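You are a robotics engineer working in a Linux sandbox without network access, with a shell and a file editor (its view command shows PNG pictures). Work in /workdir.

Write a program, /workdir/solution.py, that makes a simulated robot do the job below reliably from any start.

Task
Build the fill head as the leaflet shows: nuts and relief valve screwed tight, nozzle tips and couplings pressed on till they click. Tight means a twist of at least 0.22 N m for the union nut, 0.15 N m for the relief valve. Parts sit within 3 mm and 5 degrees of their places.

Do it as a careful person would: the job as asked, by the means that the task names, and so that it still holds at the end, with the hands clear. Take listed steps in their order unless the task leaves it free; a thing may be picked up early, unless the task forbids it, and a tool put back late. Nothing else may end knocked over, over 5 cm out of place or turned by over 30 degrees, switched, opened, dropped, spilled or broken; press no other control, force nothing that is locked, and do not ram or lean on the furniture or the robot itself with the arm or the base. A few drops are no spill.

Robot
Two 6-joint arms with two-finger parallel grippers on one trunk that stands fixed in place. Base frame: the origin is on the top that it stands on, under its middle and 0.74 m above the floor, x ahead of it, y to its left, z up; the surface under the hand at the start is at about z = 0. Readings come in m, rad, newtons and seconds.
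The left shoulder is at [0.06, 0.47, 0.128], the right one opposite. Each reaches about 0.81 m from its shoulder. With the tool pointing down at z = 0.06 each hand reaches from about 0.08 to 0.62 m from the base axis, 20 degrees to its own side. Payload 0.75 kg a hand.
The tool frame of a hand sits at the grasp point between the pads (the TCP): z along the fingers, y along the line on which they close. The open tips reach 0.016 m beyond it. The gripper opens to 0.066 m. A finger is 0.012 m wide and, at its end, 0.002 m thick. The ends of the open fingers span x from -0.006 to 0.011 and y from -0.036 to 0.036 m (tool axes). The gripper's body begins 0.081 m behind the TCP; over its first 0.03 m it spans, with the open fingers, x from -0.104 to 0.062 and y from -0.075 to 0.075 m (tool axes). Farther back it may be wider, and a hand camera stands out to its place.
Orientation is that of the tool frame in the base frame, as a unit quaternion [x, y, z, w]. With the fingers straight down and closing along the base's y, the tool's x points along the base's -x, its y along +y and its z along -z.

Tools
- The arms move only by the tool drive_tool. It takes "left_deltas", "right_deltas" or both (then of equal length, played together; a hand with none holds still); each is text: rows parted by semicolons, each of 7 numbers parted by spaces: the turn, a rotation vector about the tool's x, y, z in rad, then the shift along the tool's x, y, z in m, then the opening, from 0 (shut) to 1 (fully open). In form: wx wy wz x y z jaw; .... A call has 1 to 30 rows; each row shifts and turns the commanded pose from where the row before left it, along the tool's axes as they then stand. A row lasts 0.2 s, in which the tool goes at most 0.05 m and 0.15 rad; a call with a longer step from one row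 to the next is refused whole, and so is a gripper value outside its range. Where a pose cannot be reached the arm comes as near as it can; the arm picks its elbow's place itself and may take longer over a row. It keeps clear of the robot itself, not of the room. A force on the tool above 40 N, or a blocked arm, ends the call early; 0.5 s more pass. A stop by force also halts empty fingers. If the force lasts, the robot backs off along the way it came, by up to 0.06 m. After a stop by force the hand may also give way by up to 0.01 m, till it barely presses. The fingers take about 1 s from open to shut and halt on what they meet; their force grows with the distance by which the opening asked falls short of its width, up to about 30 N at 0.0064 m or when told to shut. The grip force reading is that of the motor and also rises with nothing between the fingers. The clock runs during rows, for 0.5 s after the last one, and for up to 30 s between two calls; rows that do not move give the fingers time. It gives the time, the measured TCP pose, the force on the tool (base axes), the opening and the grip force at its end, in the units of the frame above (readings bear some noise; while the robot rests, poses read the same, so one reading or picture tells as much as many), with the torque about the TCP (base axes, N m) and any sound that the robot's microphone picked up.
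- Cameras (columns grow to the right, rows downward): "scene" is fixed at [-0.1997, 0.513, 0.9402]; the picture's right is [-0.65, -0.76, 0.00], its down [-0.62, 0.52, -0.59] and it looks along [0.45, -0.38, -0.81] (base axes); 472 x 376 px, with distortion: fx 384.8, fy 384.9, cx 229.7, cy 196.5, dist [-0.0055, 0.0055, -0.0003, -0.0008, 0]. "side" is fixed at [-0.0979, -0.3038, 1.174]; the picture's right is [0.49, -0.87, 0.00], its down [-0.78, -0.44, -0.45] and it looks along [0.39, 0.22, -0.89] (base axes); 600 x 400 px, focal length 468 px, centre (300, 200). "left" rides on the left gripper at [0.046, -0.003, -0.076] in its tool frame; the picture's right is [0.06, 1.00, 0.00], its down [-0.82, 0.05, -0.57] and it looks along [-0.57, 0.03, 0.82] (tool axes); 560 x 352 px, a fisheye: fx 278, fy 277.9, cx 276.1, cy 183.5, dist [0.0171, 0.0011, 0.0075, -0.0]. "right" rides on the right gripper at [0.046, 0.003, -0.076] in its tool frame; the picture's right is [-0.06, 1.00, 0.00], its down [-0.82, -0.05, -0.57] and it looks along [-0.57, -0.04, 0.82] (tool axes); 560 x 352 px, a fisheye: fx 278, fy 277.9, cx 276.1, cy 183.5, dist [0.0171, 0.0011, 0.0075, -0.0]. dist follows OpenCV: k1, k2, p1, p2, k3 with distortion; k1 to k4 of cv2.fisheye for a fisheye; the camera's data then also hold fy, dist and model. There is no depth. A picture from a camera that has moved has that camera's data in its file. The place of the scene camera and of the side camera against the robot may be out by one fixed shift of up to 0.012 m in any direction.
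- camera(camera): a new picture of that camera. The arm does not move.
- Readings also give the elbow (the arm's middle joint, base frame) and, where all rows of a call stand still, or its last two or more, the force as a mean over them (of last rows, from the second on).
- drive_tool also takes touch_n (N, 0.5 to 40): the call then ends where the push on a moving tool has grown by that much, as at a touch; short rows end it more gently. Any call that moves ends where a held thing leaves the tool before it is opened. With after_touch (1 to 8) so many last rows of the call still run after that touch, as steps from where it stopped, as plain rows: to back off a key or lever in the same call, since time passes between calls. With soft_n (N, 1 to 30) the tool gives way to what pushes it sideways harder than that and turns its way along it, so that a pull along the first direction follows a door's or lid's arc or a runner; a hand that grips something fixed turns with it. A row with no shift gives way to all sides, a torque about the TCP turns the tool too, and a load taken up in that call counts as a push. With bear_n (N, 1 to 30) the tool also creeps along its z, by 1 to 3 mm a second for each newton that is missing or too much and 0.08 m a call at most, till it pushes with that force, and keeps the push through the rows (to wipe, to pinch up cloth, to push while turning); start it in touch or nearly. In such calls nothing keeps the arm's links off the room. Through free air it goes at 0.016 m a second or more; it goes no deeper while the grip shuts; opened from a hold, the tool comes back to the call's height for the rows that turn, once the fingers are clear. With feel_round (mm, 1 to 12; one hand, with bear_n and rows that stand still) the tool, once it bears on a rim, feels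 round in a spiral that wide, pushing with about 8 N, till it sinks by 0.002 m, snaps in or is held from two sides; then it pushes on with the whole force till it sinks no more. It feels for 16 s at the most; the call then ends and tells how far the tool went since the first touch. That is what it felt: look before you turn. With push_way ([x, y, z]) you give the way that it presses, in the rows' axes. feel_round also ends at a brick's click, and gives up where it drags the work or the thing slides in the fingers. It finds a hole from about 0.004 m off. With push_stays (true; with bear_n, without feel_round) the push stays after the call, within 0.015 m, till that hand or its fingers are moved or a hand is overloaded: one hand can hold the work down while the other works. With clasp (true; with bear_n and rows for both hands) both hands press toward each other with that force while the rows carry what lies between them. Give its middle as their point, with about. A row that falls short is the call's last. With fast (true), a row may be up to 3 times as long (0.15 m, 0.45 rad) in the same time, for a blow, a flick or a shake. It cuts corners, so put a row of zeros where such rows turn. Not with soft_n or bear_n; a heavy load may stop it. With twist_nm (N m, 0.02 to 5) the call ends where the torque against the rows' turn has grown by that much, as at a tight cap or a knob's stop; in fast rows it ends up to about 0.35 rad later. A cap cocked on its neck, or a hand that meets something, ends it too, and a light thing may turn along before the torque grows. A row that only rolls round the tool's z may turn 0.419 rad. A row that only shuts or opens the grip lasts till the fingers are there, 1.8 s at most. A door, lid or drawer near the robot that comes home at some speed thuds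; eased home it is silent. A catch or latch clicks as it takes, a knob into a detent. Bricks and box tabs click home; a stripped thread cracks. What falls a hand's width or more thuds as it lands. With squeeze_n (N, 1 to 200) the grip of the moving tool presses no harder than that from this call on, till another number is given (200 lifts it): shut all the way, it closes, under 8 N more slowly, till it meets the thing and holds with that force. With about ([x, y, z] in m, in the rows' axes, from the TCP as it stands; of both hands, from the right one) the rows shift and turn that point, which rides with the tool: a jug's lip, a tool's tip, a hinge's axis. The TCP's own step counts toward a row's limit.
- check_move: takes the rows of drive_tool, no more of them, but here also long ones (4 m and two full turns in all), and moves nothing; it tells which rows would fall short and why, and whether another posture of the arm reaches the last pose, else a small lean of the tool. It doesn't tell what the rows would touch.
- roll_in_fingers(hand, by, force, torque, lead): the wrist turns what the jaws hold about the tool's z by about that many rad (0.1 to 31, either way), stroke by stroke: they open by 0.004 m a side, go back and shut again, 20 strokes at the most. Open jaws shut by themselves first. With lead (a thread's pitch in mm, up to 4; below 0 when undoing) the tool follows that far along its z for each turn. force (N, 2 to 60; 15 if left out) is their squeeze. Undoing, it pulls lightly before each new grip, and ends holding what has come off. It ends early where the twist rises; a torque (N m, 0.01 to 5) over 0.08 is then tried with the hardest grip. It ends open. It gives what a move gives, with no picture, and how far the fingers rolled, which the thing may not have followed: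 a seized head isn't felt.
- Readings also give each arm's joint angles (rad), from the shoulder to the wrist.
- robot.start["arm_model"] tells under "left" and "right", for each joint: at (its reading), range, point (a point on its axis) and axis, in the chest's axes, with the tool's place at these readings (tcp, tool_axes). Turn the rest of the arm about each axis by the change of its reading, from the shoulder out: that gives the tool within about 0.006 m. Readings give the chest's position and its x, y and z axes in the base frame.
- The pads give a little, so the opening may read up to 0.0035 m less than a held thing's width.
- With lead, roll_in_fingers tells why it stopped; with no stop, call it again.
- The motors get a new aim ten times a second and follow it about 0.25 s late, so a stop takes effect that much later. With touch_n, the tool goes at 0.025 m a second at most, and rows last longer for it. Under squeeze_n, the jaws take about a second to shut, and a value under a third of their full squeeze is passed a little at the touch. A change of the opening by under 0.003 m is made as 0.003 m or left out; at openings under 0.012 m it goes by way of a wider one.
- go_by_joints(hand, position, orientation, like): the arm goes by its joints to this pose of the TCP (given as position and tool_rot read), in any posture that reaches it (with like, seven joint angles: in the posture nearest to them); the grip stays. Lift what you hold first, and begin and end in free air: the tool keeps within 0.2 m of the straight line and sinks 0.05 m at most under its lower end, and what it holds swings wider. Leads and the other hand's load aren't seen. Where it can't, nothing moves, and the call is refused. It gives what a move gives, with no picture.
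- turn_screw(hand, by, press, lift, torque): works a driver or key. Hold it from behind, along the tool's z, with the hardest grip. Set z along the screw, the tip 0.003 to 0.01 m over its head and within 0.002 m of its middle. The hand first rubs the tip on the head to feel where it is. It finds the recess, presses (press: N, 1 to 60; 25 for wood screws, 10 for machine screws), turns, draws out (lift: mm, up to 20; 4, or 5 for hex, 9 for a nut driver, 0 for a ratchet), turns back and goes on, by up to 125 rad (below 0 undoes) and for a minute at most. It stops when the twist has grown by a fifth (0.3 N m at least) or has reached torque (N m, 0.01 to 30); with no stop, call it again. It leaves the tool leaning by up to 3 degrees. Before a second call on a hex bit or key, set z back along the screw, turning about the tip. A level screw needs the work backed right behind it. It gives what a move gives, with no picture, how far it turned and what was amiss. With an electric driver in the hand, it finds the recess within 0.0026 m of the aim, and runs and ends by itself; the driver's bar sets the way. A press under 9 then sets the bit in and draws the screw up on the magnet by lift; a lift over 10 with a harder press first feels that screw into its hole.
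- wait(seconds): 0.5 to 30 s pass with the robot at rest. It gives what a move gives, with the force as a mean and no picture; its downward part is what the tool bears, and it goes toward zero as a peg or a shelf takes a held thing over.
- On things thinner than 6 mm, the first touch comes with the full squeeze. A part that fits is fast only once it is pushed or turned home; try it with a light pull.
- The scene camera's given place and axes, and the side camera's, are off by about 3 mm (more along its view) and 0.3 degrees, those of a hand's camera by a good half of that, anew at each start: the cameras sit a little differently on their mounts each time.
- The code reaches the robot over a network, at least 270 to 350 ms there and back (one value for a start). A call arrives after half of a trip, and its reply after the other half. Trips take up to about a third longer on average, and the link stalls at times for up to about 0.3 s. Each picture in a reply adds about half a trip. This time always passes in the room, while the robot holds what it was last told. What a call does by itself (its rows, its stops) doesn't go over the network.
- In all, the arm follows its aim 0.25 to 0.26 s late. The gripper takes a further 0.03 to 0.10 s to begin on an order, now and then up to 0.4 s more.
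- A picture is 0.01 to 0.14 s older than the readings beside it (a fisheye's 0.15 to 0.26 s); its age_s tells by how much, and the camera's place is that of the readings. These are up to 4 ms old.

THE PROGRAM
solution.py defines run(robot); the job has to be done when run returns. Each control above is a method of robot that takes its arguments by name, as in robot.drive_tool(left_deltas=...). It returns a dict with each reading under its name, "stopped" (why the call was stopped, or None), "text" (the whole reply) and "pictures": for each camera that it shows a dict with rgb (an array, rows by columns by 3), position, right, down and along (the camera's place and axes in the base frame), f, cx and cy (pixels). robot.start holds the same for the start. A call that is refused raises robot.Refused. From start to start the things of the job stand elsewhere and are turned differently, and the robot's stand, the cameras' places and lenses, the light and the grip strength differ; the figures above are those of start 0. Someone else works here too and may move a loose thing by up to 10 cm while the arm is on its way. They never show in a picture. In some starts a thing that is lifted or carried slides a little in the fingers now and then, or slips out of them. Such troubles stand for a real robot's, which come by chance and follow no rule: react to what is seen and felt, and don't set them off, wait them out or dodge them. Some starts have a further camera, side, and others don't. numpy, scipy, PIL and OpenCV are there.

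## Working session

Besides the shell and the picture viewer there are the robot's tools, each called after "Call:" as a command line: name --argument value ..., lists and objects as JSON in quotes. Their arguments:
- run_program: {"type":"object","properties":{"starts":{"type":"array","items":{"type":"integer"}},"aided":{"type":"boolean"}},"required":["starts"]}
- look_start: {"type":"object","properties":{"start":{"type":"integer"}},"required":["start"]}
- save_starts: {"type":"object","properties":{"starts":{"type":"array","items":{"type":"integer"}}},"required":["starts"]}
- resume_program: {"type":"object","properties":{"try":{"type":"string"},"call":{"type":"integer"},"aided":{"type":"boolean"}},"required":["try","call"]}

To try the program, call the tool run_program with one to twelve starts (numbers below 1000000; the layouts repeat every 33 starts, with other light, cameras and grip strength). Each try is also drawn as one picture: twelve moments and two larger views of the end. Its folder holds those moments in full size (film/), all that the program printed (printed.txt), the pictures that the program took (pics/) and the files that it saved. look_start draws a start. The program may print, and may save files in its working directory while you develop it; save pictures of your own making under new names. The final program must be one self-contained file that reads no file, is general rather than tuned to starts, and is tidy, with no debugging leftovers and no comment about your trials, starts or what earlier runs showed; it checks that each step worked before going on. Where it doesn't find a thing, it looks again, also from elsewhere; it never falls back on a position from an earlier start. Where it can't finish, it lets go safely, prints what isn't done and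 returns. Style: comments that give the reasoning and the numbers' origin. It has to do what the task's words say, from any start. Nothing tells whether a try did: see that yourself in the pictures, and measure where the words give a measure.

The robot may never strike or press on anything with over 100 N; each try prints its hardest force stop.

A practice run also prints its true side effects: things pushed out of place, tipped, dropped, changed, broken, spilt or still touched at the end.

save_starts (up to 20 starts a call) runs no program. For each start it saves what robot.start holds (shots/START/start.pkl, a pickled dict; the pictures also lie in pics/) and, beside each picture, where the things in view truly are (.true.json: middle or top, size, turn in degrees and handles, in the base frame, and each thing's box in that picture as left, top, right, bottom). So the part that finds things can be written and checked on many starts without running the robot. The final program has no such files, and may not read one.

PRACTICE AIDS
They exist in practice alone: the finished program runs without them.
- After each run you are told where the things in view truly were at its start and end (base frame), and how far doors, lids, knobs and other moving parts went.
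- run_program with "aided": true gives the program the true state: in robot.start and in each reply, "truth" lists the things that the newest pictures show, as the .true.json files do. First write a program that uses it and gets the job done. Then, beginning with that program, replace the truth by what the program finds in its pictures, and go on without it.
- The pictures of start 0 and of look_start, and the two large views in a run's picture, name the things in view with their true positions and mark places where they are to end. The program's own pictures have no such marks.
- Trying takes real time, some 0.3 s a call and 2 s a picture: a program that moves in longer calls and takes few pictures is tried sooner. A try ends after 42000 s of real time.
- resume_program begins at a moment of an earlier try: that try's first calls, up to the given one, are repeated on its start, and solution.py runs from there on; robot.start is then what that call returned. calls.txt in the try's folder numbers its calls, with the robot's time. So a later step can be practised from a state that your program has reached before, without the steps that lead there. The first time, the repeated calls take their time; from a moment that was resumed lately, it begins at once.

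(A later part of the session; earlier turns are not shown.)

```bash
cd /workdir && ls && wc src/*
```

```text
D.pkl
__pycache__
a1.py
a10.py
a11.py
a12.py
a2.py
a3.py
a4.py
a5.py
a6.py
a7.py
a8.py
a9.py
base0.py
build.sh
dev.py
dv.py
ev.sh
fake.py
fitshape.py
kin0.py
lib.py
off.py
old_press.py
pics
pl.py
poses.pkl
runs
shots
solution.py
src
start0
sv.py
t1.py
t10.py
t11.py
t12.py
t13.py
t14.py
t2.py
t3.py
t4.py
t5.py
t6.py
t7.py
t8.py
t9.py
tt.sh
util.py
v
x_base.py
x_close.py
x_dev.py
x_e.py
x_h.py
x_survey.py
   94   278  2131 src/10_geometry.py
  127   896  6549 src/20_shapes.py
  162  1147  8051 src/25_things.py
  207  1353 10894 src/30_camera.py
  133   951  7541 src/35_plan.py
  291  1785 14599 src/40_arm.py
   94   733  5181 src/45_space.py
  216  1454 12165 src/50_cell.py
  135  1014  6934 src/55_grasps.py
   76   541  4254 src/58_ways.py
  172  1089  8594 src/60_hands.py
  143   912  7560 src/65_fitting.py
  108   377  3994 src/70_job.py
 1958 12530 98447 total
```

```bash
cd /workdir && cat src/10_geometry.py src/20_shapes.py src/25_things.py src/30_camera.py
```

```text
import re
from collections import Counter, namedtuple
from functools import lru_cache
from itertools import islice, product

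import cv2
import numpy as np
from scipy.ndimage import binary_dilation, binary_erosion, label
from scipy.spatial import ConvexHull
from scipy.spatial.transform import Rotation

X, Y, Z = np.eye(3)
MM = 0.001


# --------------------------------------------------------------------------
# Poses: 4 x 4 matrices. A twist is a turn (rad) followed by a shift (m).
# --------------------------------------------------------------------------

def rot_y(a):
    c, s = np.cos(a), np.sin(a)
    return np.array([[c, 0, s], [0, 1, 0], [-s, 0, c]])


def rot_z(a):
    c, s = np.cos(a), np.sin(a)
    return np.array([[c, -s, 0], [s, c, 0], [0, 0, 1]])


def frame(turn=None, at=(0, 0, 0)):
    T = np.eye(4)
    if turn is not None:
        T[:3, :3] = turn
    T[:3, 3] = at
    return T


def invert(T):
    return frame(T[:3, :3].T, -T[:3, :3].T @ T[:3, 3])


def apply(T, points):
    return np.asarray(points) @ T[:3, :3].T + T[:3, 3]


def shifted(T, by):
    return frame(at=by) @ T


def from_twist(x):
    return frame(cv2.Rodrigues(np.array(x[:3], float))[0], x[3:])


def to_twist(T):
    return np.r_[Rotation.from_matrix(T[:3, :3]).as_rotvec(), T[:3, 3]]


def carry_over(T):
    """The matrix that takes a small twist in T's own axes to one in its parent's."""
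    R, (x, y, z) = T[:3, :3], T[:3, 3]
    skew = np.array([[0, -z, y], [z, 0, -x], [-y, x, 0]])
    return np.block([[R, np.zeros((3, 3))], [skew @ R, R]])


def norm(v):
    return np.linalg.norm(v, axis=-1)


def unit(v):
    return v / (norm(v)[..., None] + 1e-12)


def angle_between(a, b):
    return np.arccos(np.clip(unit(a) @ unit(b), -1, 1))


def heading(v):
    return np.arctan2(v[1], v[0])


def wrap(a):
    return (a + np.pi) % (2 * np.pi) - np.pi


def along(axis, at):
    """A pose at this point with its z along this axis."""
    axis = unit(np.asarray(axis, float))
    return frame(rot_z(heading(axis)) @ rot_y(np.arccos(np.clip(axis[2], -1, 1))), at)


def spread(*sigmas):
    return np.diag(np.square(sigmas))


# --------------------------------------------------------------------------
# Shapes. All sizes are measured from hand camera pictures, in mm.
# --------------------------------------------------------------------------

# An edge shows best in one mix of red, green and blue, higher on its inner side.
# Steel takes the look of what it mirrors, so there any change of colour counts.
BRIGHT, DARK, NOT_GREEN = np.array([1.0, 0, 0]), np.array([-0.2, -0.6, -0.2]), np.array([0.8, -1.2, 0.4])
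WARM, BLUE, RED, ANY = np.array([0.8, 0, -0.8]), np.array([-0.6, -0.3, 0.9]), np.array([0.5, -1.2, 0.3]), np.zeros(3)


def edge(points, tangents, outward, colour):
    """Edge samples as rows: point, tangent, a direction to the outer side, colour mix."""
    return np.hstack(np.broadcast_arrays(points, tangents, outward, colour))


def line_edge(a, b, outward, colour, step=4 * MM):
    a, b = np.asarray(a, float), np.asarray(b, float)
    count = max(2, int(norm(b - a) / step))
    s = (np.arange(count)[:, None] + 0.5) / count
    return edge(a + s * (b - a), unit(b - a), np.asarray(outward, float), colour)


def circle_edge(centre, radius, colour, count=20):
    a = np.arange(count) * 2 * np.pi / count
    radial = np.c_[np.cos(a), np.sin(a), 0 * a]
    return edge(centre + radius * radial, np.cross(Z, radial), radial, colour)


def moved_edges(T, edges):
    R = T[:3, :3].T
    return np.c_[apply(T, edges[:, :3]), edges[:, 3:6] @ R, edges[:, 6:9] @ R, edges[:, 9:]]


class Turned:
    """A solid of revolution about z, from its profile of (radius, height) pairs."""

    def __init__(self, profile, colour=ANY):
        self.profile = np.array(profile, float) * MM
        self.colour = colour
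        self.radius = self.profile[:, 0].max()
        self.length = self.profile[-1, 1]
        pairs = np.c_[self.profile[:-1], self.profile[1:]]
        self.cones = pairs[pairs[:, 3] > pairs[:, 1]]
        self.pieces = [np.vstack([circle_edge(z * Z, r, ANY)[:, :3] for r, z in cone.reshape(2, 2)]) for cone in self.cones]
        rings = [a + s * (b - a) for a, b in zip(self.profile, self.profile[1:])
                 for s in np.linspace(0, 1, 2 + int(norm(b - a) / (8 * MM)))]
        self.skin = np.vstack([circle_edge(z * Z, r, ANY, 8 + int(r / (2 * MM)))[:, :3]
                               for r, z in np.unique(np.round(rings, 5), axis=0)])

    def blocks(self, eye, points, grow=0.0):
        """Which of the lines of sight from the eye to the points pass through the solid."""
        d = (points - eye)[:, None]
        r0, z0, r1, z1 = self.cones.T
        dz = np.where(abs(d[..., 2]) < 1e-9, 1e-9, d[..., 2])
        ends = np.array([z0 - grow - eye[2], z1 + grow - eye[2]])[:, None] / dz
        first, last = np.maximum(ends.min(0), 0), np.minimum(ends.max(0), 1)
        slope = (r1 - r0) / (z1 - z0 + 2 * grow)
        r_eye = r0 + grow + slope * (eye[2] - z0 + grow)
        a = (d[..., :2] ** 2).sum(-1) - (slope * dz) ** 2
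        b = d[..., :2] @ eye[:2] - r_eye * slope * dz
        c = eye[:2] @ eye[:2] - r_eye ** 2
        t = np.array([first, last, np.clip(-b / np.maximum(a, 1e-12), first, last)])
        return ((first < last) & ((a * t * t + 2 * b * t + c).min(0) < 0)).any(1)

    def outline(self, eye, step=2 * MM):
        """The edge samples on the silhouette, as seen from the eye."""
        found = [circle_edge(z * Z, r, self.colour, max(10, int(2 * np.pi * r / step))) for r, z in self.profile]
        for r0, z0, r1, z1 in self.cones:
            cosine = (r0 + (r1 - r0) / (z1 - z0) * (eye[2] - z0)) / (norm(eye[:2]) + 1e-9)
            for side in (-1, 1) if abs(cosine) < 1 else ():
                radial = rot_z(heading(eye) + side * np.arccos(cosine)) @ X
                found.append(line_edge(r0 * radial + z0 * Z, r1 * radial + z1 * Z, radial, self.colour, step))
        found = np.vstack(found)
        sight = found[:, :3] - eye
        normal = unit(np.cross(sight, found[:, 3:6]))
        hit = [self.blocks(eye, eye + 2 * (sight + side * 0.15 * MM * normal)) for side in (1, -1)]
        found[:, 6:9] = np.where(hit[0][:, None], -normal, normal)
        return found[hit[0] != hit[1]]

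    def distance(self, points):
        """How far the points lie outside the solid; below zero inside."""
        r0, z0, r1, z1 = self.cones.T
        z = points[:, 2:]
        out = norm(points[:, :2])[:, None] - (r0 + (r1 - r0) * np.clip((z - z0) / (z1 - z0), 0, 1))
        up = np.maximum(z0 - z, z - z1)
        return (np.hypot(np.maximum(out, 0), np.maximum(up, 0)) + np.minimum(np.maximum(out, up), 0)).min(1)


class Box:
    def __init__(self, low, high):
        self.low, self.high = np.array(low) * MM, np.array(high) * MM
        self.corners = np.array(list(product(*zip(self.low, self.high))))
        self.pieces = [self.corners]
        grid = np.array(list(product(*(np.linspace(a, b, 2 + int((b - a) / (12 * MM)))
                                       for a, b in zip(self.low, self.high)))))
        self.skin = grid[self.distance(grid) > -0.1 * MM]

    def blocks(self, eye, points, grow=0.0):
        d = points - eye
        ends = (np.array([self.low - grow, self.high + grow]) - eye)[:, None] / np.where(abs(d) < 1e-9, 1e-9, d)
        return np.maximum(ends.min(0).max(1), 0) < np.minimum(ends.max(0).min(1), 1)

    def distance(self, points):
        out = np.maximum(self.low - points, points - self.high)
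        return norm(np.maximum(out, 0)) + np.minimum(out.max(1), 0)


class Hull:
    """The convex body round some corners."""

    def __init__(self, corners):
        hull = ConvexHull(corners)
        self.corners = corners[hull.vertices]
        self.planes = np.unique(np.round(hull.equations, 5), axis=0)
        self.low, self.high = corners.min(0), corners.max(0)

    def blocks(self, eye, points, grow=0.0):
        rate, outside = (points - eye) @ self.planes[:, :3].T, self.planes[:, :3] @ eye + self.planes[:, 3] - grow
        crossing = -outside / np.where(abs(rate) < 1e-9, 1e-9, rate)
        return np.where(rate < 0, crossing, 0).max(1, initial=0) < np.where(rate >= 0, crossing, 1).min(1, initial=1)

    def gap(self, columns, far):
        """The least distance from the body of points given as columns, if that is less than far."""
        beyond_box = np.maximum(self.low[:, None] - columns, columns - self.high[:, None]).max(0)
        near = beyond_box < far
        beyond_faces = (self.planes[:, :3] @ columns[:, near] + self.planes[:, 3:]).max(0)
        return np.maximum(beyond_faces, beyond_box[near]).min(initial=far)
# --------------------------------------------------------------------------
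# The things of the job. A part's z runs along its axis, from the end that
# goes on first. The manifold's origin is on the table, under its middle.
# --------------------------------------------------------------------------

PLATE_TOP = 43 * MM
PLATE = Box((-50, -150, 15), (50, 150, 43))
BRACKETS = Box((-50, -178, 0), (50, 178, 15))
PORT_PLACES = [np.array([22, y, 43]) * MM for y in (105, 35, -35, -105)]
BEER_PLACE, STUD_PLACE, GAS_PLACE = (np.array([-29, y, 43]) * MM for y in (70, 0, -70))
PORT = Turned([(12, 0), (12, 14)])
STUD = Turned([(10, 0), (10, 4), (5, 4), (5, 15.5)], WARM)
COLLAR = Turned([(11.3, 0), (11.3, 5)], DARK)
POST = Turned([(11.3, 0), (11.3, 5), (6.5, 5), (6.5, 20.5)])
RACK = Box((-96, -32.5, 0), (96, 32.5, 20.5))
# The leaflet leans back by about 30 degrees on a flat foot; its origin is the middle of its lower edge.
LEAFLET, LEAFLET_FOOT, LEAFLET_LEAN = Box((0, -220, 0), (4, 220, 310)), Box((0, -220, 0), (190, 220, 4)), 0.49
RACK_PLACES = [np.array([x, 0, 10]) * MM for x in (-67.5, -22.5, 22.5, 67.5)]


class Kind(Turned):
    """A sort of part.

    rests are the angles of its axis from upright at which it can lie. waist is the height (mm)
    on its axis at which it is gripped, and shoulder that at which fingertips can press on it.
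    What a picture shows of it are the outlines of some sections, (first corner, last corner,
    colour), and some rims, (radius, height, colour).
    """

    def __init__(self, name, hue, rests, waist, profile, sections=(), rims=(), shoulder=0):
        super().__init__(profile)
        self.name, self.hue, self.rests = name, hue, np.radians(rests)
        self.waist, self.shoulder = waist * MM, shoulder * MM
        self.girth = 2 * np.interp(self.waist, *self.profile.T[::-1])
        self.sections = [Turned(profile[first:last + 1], colour) for first, last, colour in sections]
        self.rims = [circle_edge(z * MM * Z, r * MM, colour, max(12, int(3 * r))) for r, z, colour in rims]

    def resting(self, rest, yaw, middle):
        """Its pose on the table, with the middle of its axis over this point."""
        turn = rot_z(yaw) @ rot_y(rest)
        radius, height = self.profile.T
        lowest = (height * np.cos(rest) - radius * np.sin(rest)).min()
        return frame(turn, np.r_[middle[:2] - turn[:2, 2] * self.length / 2, -lowest])

    def edges(self, eye):
        found = np.vstack([section.outline(eye) for section in self.sections] + self.rims)
        return found[~self.blocks(eye, found[:, :3] + unit(eye - found[:, :3]) * 0.6 * MM, -0.1 * MM)]


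TUBE = Kind("fill tube", "grey", [93], 88,
            [(6, 0), (6, 10), (10.5, 10), (10.5, 12.8), (6, 12.8), (6, 100), (5, 101), (4.5, 101), (4.5, 110.7), (3, 112)],
            [(0, 9, ANY)], [(3, 112.05, -BRIGHT)])
# A knurl mirrors the table and can't be told from it; the end faces shine.
NUT = Kind("union nut", "grey", [0, 90, 180], 12, [(17, 0), (17, 18)], (),
           [(16.2, 18, BRIGHT), (6.6, 18, -BRIGHT), (16.2, 0, BRIGHT), (12, 0, -BRIGHT)])
BELL = Kind("can bell", "blue", [0, 63.4, 180], 25, [(16, 0), (16, 9), (26, 20), (26, 30)],
            [(0, 3, BLUE)], [(22.7, 30, DARK)])
TIP = Kind("nozzle tip", "orange", [90, 0], 10, [(8.85, 0), (8.85, 17), (3.9, 24)],
           [(0, 2, WARM)], [(2.05, 24, -BRIGHT)], shoulder=21)
VALVE = Kind("relief valve", "brass", [90, 0], 20,
             [(9.15, 0), (9.15, 14), (13, 14), (13, 27.5), (12, 28.5), (5.9, 28.5), (5.9, 33.3), (4, 35.6)],
             [(0, 1, WARM), (5, 7, RED)], [(12, 28.55, ANY)])
COUPLING = Kind("coupling", "grey", [95, 0], 11,
                [(12.4, 0), (12.4, 16.3), (10.95, 16.3), (10.95, 29.8), (8, 32.8), (4.1, 32.8), (4.1, 44), (3.4, 47.7)],
                [(0, 7, ANY)], [(3.4, 47.7, ANY), (10.95, 29.8, ANY), (7.9, 32.8, ANY)], shoulder=32.8)
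KINDS = TUBE, NUT, BELL, TIP, VALVE, COUPLING


class Seat:
    """Where a part belongs: place is that of its foot in the manifold's axes.

    Above that, its foot meets the top of what it goes on at entry, and till it is screwed or
    pressed home it stays at rest. twist (N m) is what makes a screwed part tight.
    """

    def __init__(self, name, kind, base, height, entry, rest=0.0, twist=0.0):
        self.name, self.kind, self.place = name, kind, base + height * MM * Z
        self.entry, self.rest, self.twist = entry * MM, rest * MM, twist
        self.pressed = bool(rest and not twist)
        self.part, self.begun, self.done = None, False, False


def leaflet_steps():
    """The seats in the leaflet's order. The rack stands on the left, so the far port comes first."""
    ports = list(enumerate(PORT_PLACES, 1))[::-1]
    return [Seat("relief valve", VALVE, STUD_PLACE, 4.3, 11.2, 4.5, 0.15),
            *(Seat(f"fill tube {k}", TUBE, place, 3.5, 10.5) for k, place in ports),
            *(Seat(f"union nut {k}", NUT, place, 5, 111, 6, 0.22) for k, place in ports),
            *(Seat(f"can bell {k}", BELL, place, 23, 92.5) for k, place in ports),
            *(Seat(f"nozzle tip {k}", TIP, place, 105, 10.5, 7) for k, place in ports),
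            Seat("grey coupling on GAS", COUPLING, GAS_PLACE, 5, 15.5, 6),
            Seat("black coupling on BEER", COUPLING, BEER_PLACE, 5, 15.5, 6)]


def block_edges(box, eye):
    """The outline of a bright block on the dark table."""
    found = []
    for across, lengthwise in ((X, Y), (Y, X), (-X, Y), (-Y, X)):
        half, out = box.high @ lengthwise * lengthwise, abs(box.high @ across)
        # A side face that shows may look like the top or mirror the table, so either of its
        # edges may be the clear one; seen at a graze the two can't be told apart.
        graze = (eye @ across - out) / eye[2]
        heights = [box.high[2]] if graze < 0.01 else [] if graze < 0.12 else [box.high[2], box.low[2]]
        if box is PLATE and lengthwise is X:
            heights = [box.high[2]]     # black brackets cover the plate's ends
        for z in heights:
            middle = out * across + z * Z
            found.append(line_edge(middle - half, middle + half, across, BRIGHT, 5 * MM))
    return np.vstack(found)


def manifold_edges(eye):
    """The plate's outline, the ports' dark holes and the black collar, in the manifold's axes."""
    found = [block_edges(PLATE, eye), moved_edges(frame(at=BEER_PLACE), COLLAR.outline(eye - BEER_PLACE, 3 * MM))]
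    for place in PORT_PLACES:
        if unit(eye - place)[2] > 0.75:      # from lower down the hole's bright wall fills it
            found.append(circle_edge(place + 13 * MM * Z, 6.25 * MM, DARK, 16))
    return np.vstack(found)


class Body:
    """A shape at a pose in the room."""

    def __init__(self, shape, pose):
        self.shape, self.pose = shape, pose

    def blocks(self, eye, points, grow=0.0):
        back = invert(self.pose)
        return self.shape.blocks(apply(back, eye), apply(back, points), grow)

    def distance(self, points):
        return self.shape.distance(apply(invert(self.pose), points))

    def pieces(self):
        return [apply(self.pose, piece) for piece in self.shape.pieces]

    def skin(self):
        return apply(self.pose, self.shape.skin)


class Part(Body):
    """state is loose, held, fitted or lost. shade is its brightness against the table's."""

    def __init__(self, kind, pose, state="loose", shade=1.0):
        super().__init__(kind, pose)
        self.state, self.shade = state, shade

    def middle(self):
        return apply(self.pose, self.shape.length / 2 * Z)


def unhidden(edges_from, pose, bodies, grow=1.5 * MM):
    """The edges of a model at this pose, less those behind or right beside these bodies."""
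    def visible(eye):
        edges = edges_from(eye)
        eye, points = apply(pose, eye), apply(pose, edges[:, :3])
        points = points + unit(eye - points) * 3 * grow
        hidden = np.zeros(len(edges), bool)
        for body in bodies:
            hidden |= body.blocks(eye, points, grow)
        return edges[~hidden]
    return visible
# --------------------------------------------------------------------------
# Hand camera pictures, and fitting a model's edges to them.
# --------------------------------------------------------------------------

# Corners of the finger on the tool's +y side, y counted from the pad at the tip.
FINGER = MM * np.array([[-1.5, 0, 15.7], [8.7, 0, 15.7], [-24.4, 6.2, -48.6], [17.7, 22.4, -30.3],
                        [-1.5, 2, 15.7], [8.7, 2, 15.7], [-19, 23, -30], [17.7, 4.5, -30.3],
                        [-27, 28, -49], [29, 28, -48], [29, 6.2, -48], [-19, 30, -73], [-19, 7, -73],
                        [20, 30, -73], [20, 7, -73]])
FULL_OPENING = 66.1 * MM


def finger_corners(width, side):
    return (FINGER + width / 2 * Y) * [1, side, 1]


def finger_edges(width):
    """The edges near the fingers' ends that the hand camera sees against the room."""
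    found = []
    for side in (1, -1):
        far_tip, near_tip, inner, outer = finger_corners(width, side)[:4]
        found += [line_edge(far_tip, (far_tip + inner) / 2, -side * Y, DARK, 2 * MM),
                  line_edge(far_tip, near_tip, -side * Y, DARK, 1.5 * MM),
                  line_edge(near_tip, 0.3 * near_tip + 0.7 * outer, Z, DARK, 2.5 * MM)]
    return np.vstack(found)


def picture_pose(picture):
    u, _, v = np.linalg.svd(np.array([picture["right"], picture["down"], picture["along"]], float).T)
    return frame(u @ v, picture["position"])


def sample(image, uv):
    flat = uv.astype(np.float32).reshape(len(uv), -1, 2)
    values = cv2.remap(image, flat, None, cv2.INTER_LINEAR, borderMode=cv2.BORDER_REPLICATE)
    return values.reshape(uv.shape[:-1] + image.shape[2:])


class View:
    """One fisheye picture. pose is the camera's in the room, mount its pose in the tool."""

    def __init__(self, picture, pose, mount, width, table_tint):
        self.rgb = picture["rgb"].astype(np.float32)
        self.focal = np.array([picture["f"], picture.get("fy", picture["f"])])
        self.centre = np.array([picture["cx"], picture["cy"]])
        self.bend = np.r_[np.asarray(picture["dist"])[::-1], 1.0]
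        self.pose, self.mount, self.table_tint = pose, mount, table_tint
        rows, columns = self.rgb.shape[:2]
        # The lens leaves the corners black, and an edge needs some pixels on both sides.
        self.lit = np.zeros((rows, columns), np.uint8)
        self.lit[4:-4, 4:-4] = 1
        v, u = np.mgrid[:rows, :columns]
        self.lit[np.hypot(u - columns / 2, v - rows / 2) > 0.53 * columns] = 0
        self.free = self.lit.copy()
        for side in (1, -1):
            self.blank(self.cover([apply(pose @ invert(mount), finger_corners(width, side))]))

    def cover(self, pieces):
        """The pixels that these convex bodies, each given by corners in the room, cover."""
        mask = np.zeros_like(self.lit)
        for corners in pieces:
            if len(corners) < 20:       # the lens bends long edges
                s = np.linspace(0, 0.5, 5)[:, None, None, None]
                corners = (corners[:, None] * s + corners * (1 - s)).reshape(-1, 3)
            cv2.fillConvexPoly(mask, cv2.convexHull(np.round(8 * self.pixels(corners)).astype(np.int32)), 1, shift=3)
        return mask

    def blank(self, mask, margin=2):
        self.free[cv2.dilate(mask, np.ones((2 * margin + 1,) * 2, np.uint8)) > 0] = 0

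    def tint(self):
        """How much greener than red, and than blue, each pixel is, whatever its brightness."""
        level = np.log(cv2.GaussianBlur(self.rgb, (0, 0), 0.7) + 8)
        return level[..., 1:2] - level[..., ::2]

    def foreign(self):
        """0 where a pixel has the table's green, 1 where it is grey or of another colour."""
        return np.clip(((self.table_tint - self.tint()) / [0.2, 0.3]).max(-1), 0, 1)

    def project(self, points):
        r = np.hypot(points[..., 0], points[..., 1]) + 1e-12
        theta = np.minimum(np.arctan2(r, points[..., 2]), 1.7)
        return points[..., :2] * (theta * np.polyval(self.bend, theta ** 2) / r)[..., None] * self.focal + self.centre

    def pixels(self, points):
        """Where points of the room show in the picture."""
        return self.project(apply(invert(self.pose), points))

    def rays(self, uv):
        """The directions in the room in which these pixels look."""
        xy = (np.asarray(uv, float) - self.centre) / self.focal
        theta = bent = norm(xy)
        for _ in range(5):
            theta = bent / np.polyval(self.bend, theta ** 2)
        rays = np.concatenate([unit(xy) * np.sin(theta)[..., None], np.cos(theta)[..., None]], -1)
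        return rays @ self.pose[:3, :3].T

    def at_height(self, uv, z):
        rays = self.rays(uv)
        return self.pose[:3, 3] + rays * ((z - self.pose[2, 3]) / np.minimum(rays[..., 2:], -1e-3))

    def shows(self, uv, mask=None):
        mask = self.free if mask is None else mask
        u, v = np.moveaxis(np.clip(np.round(uv), 0, np.array(mask.shape[::-1]) - 1).astype(int), -1, 0)
        return mask[v, u] > 0


class Fit:
    """The pose of a model that best explains the picture, given a guess and its spread.

    guess is the model's pose in the camera, covariance that of a twist in the model's axes,
    and edges_from(eye) lists the edges to be seen from a point given in those axes.
    """

    NOISE = 3.0      # grey levels a pixel: a weaker step may be the grain of the picture

    def __init__(self, view, guess, covariance, edges_from, mask=None):
        self.view, self.guess, self.edges_from, self.mask = view, guess, edges_from, mask
        self.prior = np.linalg.inv(covariance)
        self.twist, self.covariance, self.pose = np.zeros(6), covariance, guess
        self.matched, self.share, self.quality, self.merit = 0, 0.0, 0.0, -np.inf
        edges, uv, normals, slopes = self.in_view(guess)
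        if len(edges) < 8:
            return
        doubt = np.sqrt(np.percentile(np.einsum("ni,ij,nj->n", slopes, covariance, slopes), 80))
        if doubt < 1.5:
            self.refine(np.zeros(6), (4, 3, 2))
            return
        for start in self.starts(edges, normals, covariance, doubt):
            self.refine(start, (np.clip(doubt, 4, 12), np.clip(doubt / 2, 3, 6), 3, 2, 2))

    def in_view(self, pose):
        """The visible edge samples, their pixels and normals, and how a twist moves them."""
        edges = self.edges_from(invert(pose)[:3, 3])
        uv = self.view.project(apply(pose, edges[:, :3]))
        seen = self.view.shows(uv, self.mask)
        edges, uv = edges[seen], uv[seen]
        points = edges[:, :3]
        flow = (self.view.project(apply(pose, points[:, None] + 1e-5 * np.eye(3))) - uv[:, None]) / 1e-5
        normals = unit(np.einsum("ni,nij->nj", edges[:, 3:6], flow))[:, ::-1] * [1, -1]
        shift = np.einsum("nij,nj->ni", flow, normals)
        side = np.where((shift * edges[:, 6:9]).sum(1, keepdims=True) < 0, -1, 1)
        return edges, uv, normals * side, np.c_[np.cross(points, shift), shift] * side

    @staticmethod
    def strength(change, colour):
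        """How strongly a change of colour (inner minus outer side) is of the wanted kind."""
        return np.where(colour.any(-1), (change * colour).sum(-1), np.maximum(norm(change) / 1.7, change @ NOT_GREEN))

    def starts(self, edges, normals, covariance, doubt, tries=1500):
        """The few best of many poses drawn from the spread, judged on a blurred picture."""
        blur = float(np.clip(doubt / 4, 1, 5))
        image = cv2.GaussianBlur(self.view.rgb, (0, 0), blur)
        every = slice(None, None, max(1, len(edges) // 70))
        edges, normals = edges[every], normals[every]
        twists = np.random.default_rng(0).normal(0, 1.2, (tries, 6)) @ np.linalg.cholesky(covariance).T
        turns = Rotation.from_rotvec(twists[:, :3]).as_matrix()
        uv = self.view.project(apply(self.guess, edges[:, :3] @ turns.transpose(0, 2, 1) + twists[:, None, 3:]))
        step = self.strength(sample(image, uv - blur * normals) - sample(image, uv + blur * normals), edges[:, 9:])
        score = np.where(self.view.shows(uv, self.mask), np.tanh(step / 25), 0.2).sum(1)
        return [np.zeros(6)] + list(twists[np.argsort(-score)[:4]])

    def search(self, uv, normals, colour, reach):
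        """The offset along each normal of the best edge within reach, and its strength."""
        s = np.arange(-round(reach) - 1, round(reach) + 1.1, 0.5)
        line = uv[:, None] + normals[:, None] * s[:, None]
        across = normals[:, None, ::-1] * [1, -1]
        values = sum(sample(self.view.rgb, line + k * across) for k in (-1, 0, 1)) / 3
        change = cv2.GaussianBlur(values[:, :-2] - values[:, 2:], (5, 1), 1.0)
        step, s, k = self.strength(change, colour[:, None]), s[1:-1], np.arange(len(uv))
        peak = (step[:, 1:-1] >= step[:, :-2]) & (step[:, 1:-1] > step[:, 2:])
        merit = np.sqrt(np.maximum(step[:, 1:-1], 0)) * peak * np.exp(-0.5 * (s[1:-1] / reach) ** 2)
        i = merit.argmax(1) + 1
        before, top, after = step[k, i - 1], step[k, i], step[k, i + 1]
        fine = np.clip(0.5 * (before - after) / np.minimum(before - 2 * top + after, -1e-6), -1, 1)
        return s[i] + 0.5 * fine, top * peak[k, i - 1]

    def refine(self, twist, reaches):
        pose = self.guess @ from_twist(twist)
        for reach in reaches:
            edges, uv, normals, slopes = self.in_view(pose)
            if len(edges) < 8:
                return
            offset, step = self.search(uv, normals, edges[:, 9:], reach)
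            # Samples scatter by 0.3 pixel, and neighbours share their errors.
            trust = np.clip(step / self.NOISE - 1, 0, 1) / (0.3 ** 2 * (1 + len(edges) / 25))
            move = np.zeros(6)
            for softness in np.geomspace(reach, max(0.9, reach / 4), 5):
                weight = trust / (1 + ((offset - slopes @ move) / softness) ** 2) ** 2
                information = slopes.T @ (slopes * weight[:, None]) + self.prior
                move = np.linalg.solve(information, slopes.T @ (weight * offset) - self.prior @ twist)
            pose = pose @ from_twist(move)
            twist = to_twist(invert(self.guess) @ pose)
        miss = offset - slopes @ move
        quality = np.tanh(step / (3 * self.NOISE)) * np.exp(-0.5 * (miss / 0.7) ** 2)
        merit = (quality - 0.25).sum() - 0.5 * twist @ self.prior @ twist
        if merit > self.merit:
            good = (abs(miss) < 1) & (step > 1.5 * self.NOISE)
            self.merit, self.matched, self.share, self.quality = merit, good.sum(), good.mean(), quality.mean()
            self.twist, self.pose, self.covariance = twist, pose, np.linalg.inv(information)
            self.samples = np.c_[uv + normals * offset[:, None], good]

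    def surprise(self):
        """How many standard deviations the pose found lies from the guess."""
        return np.sqrt(self.twist @ self.prior @ self.twist)
```

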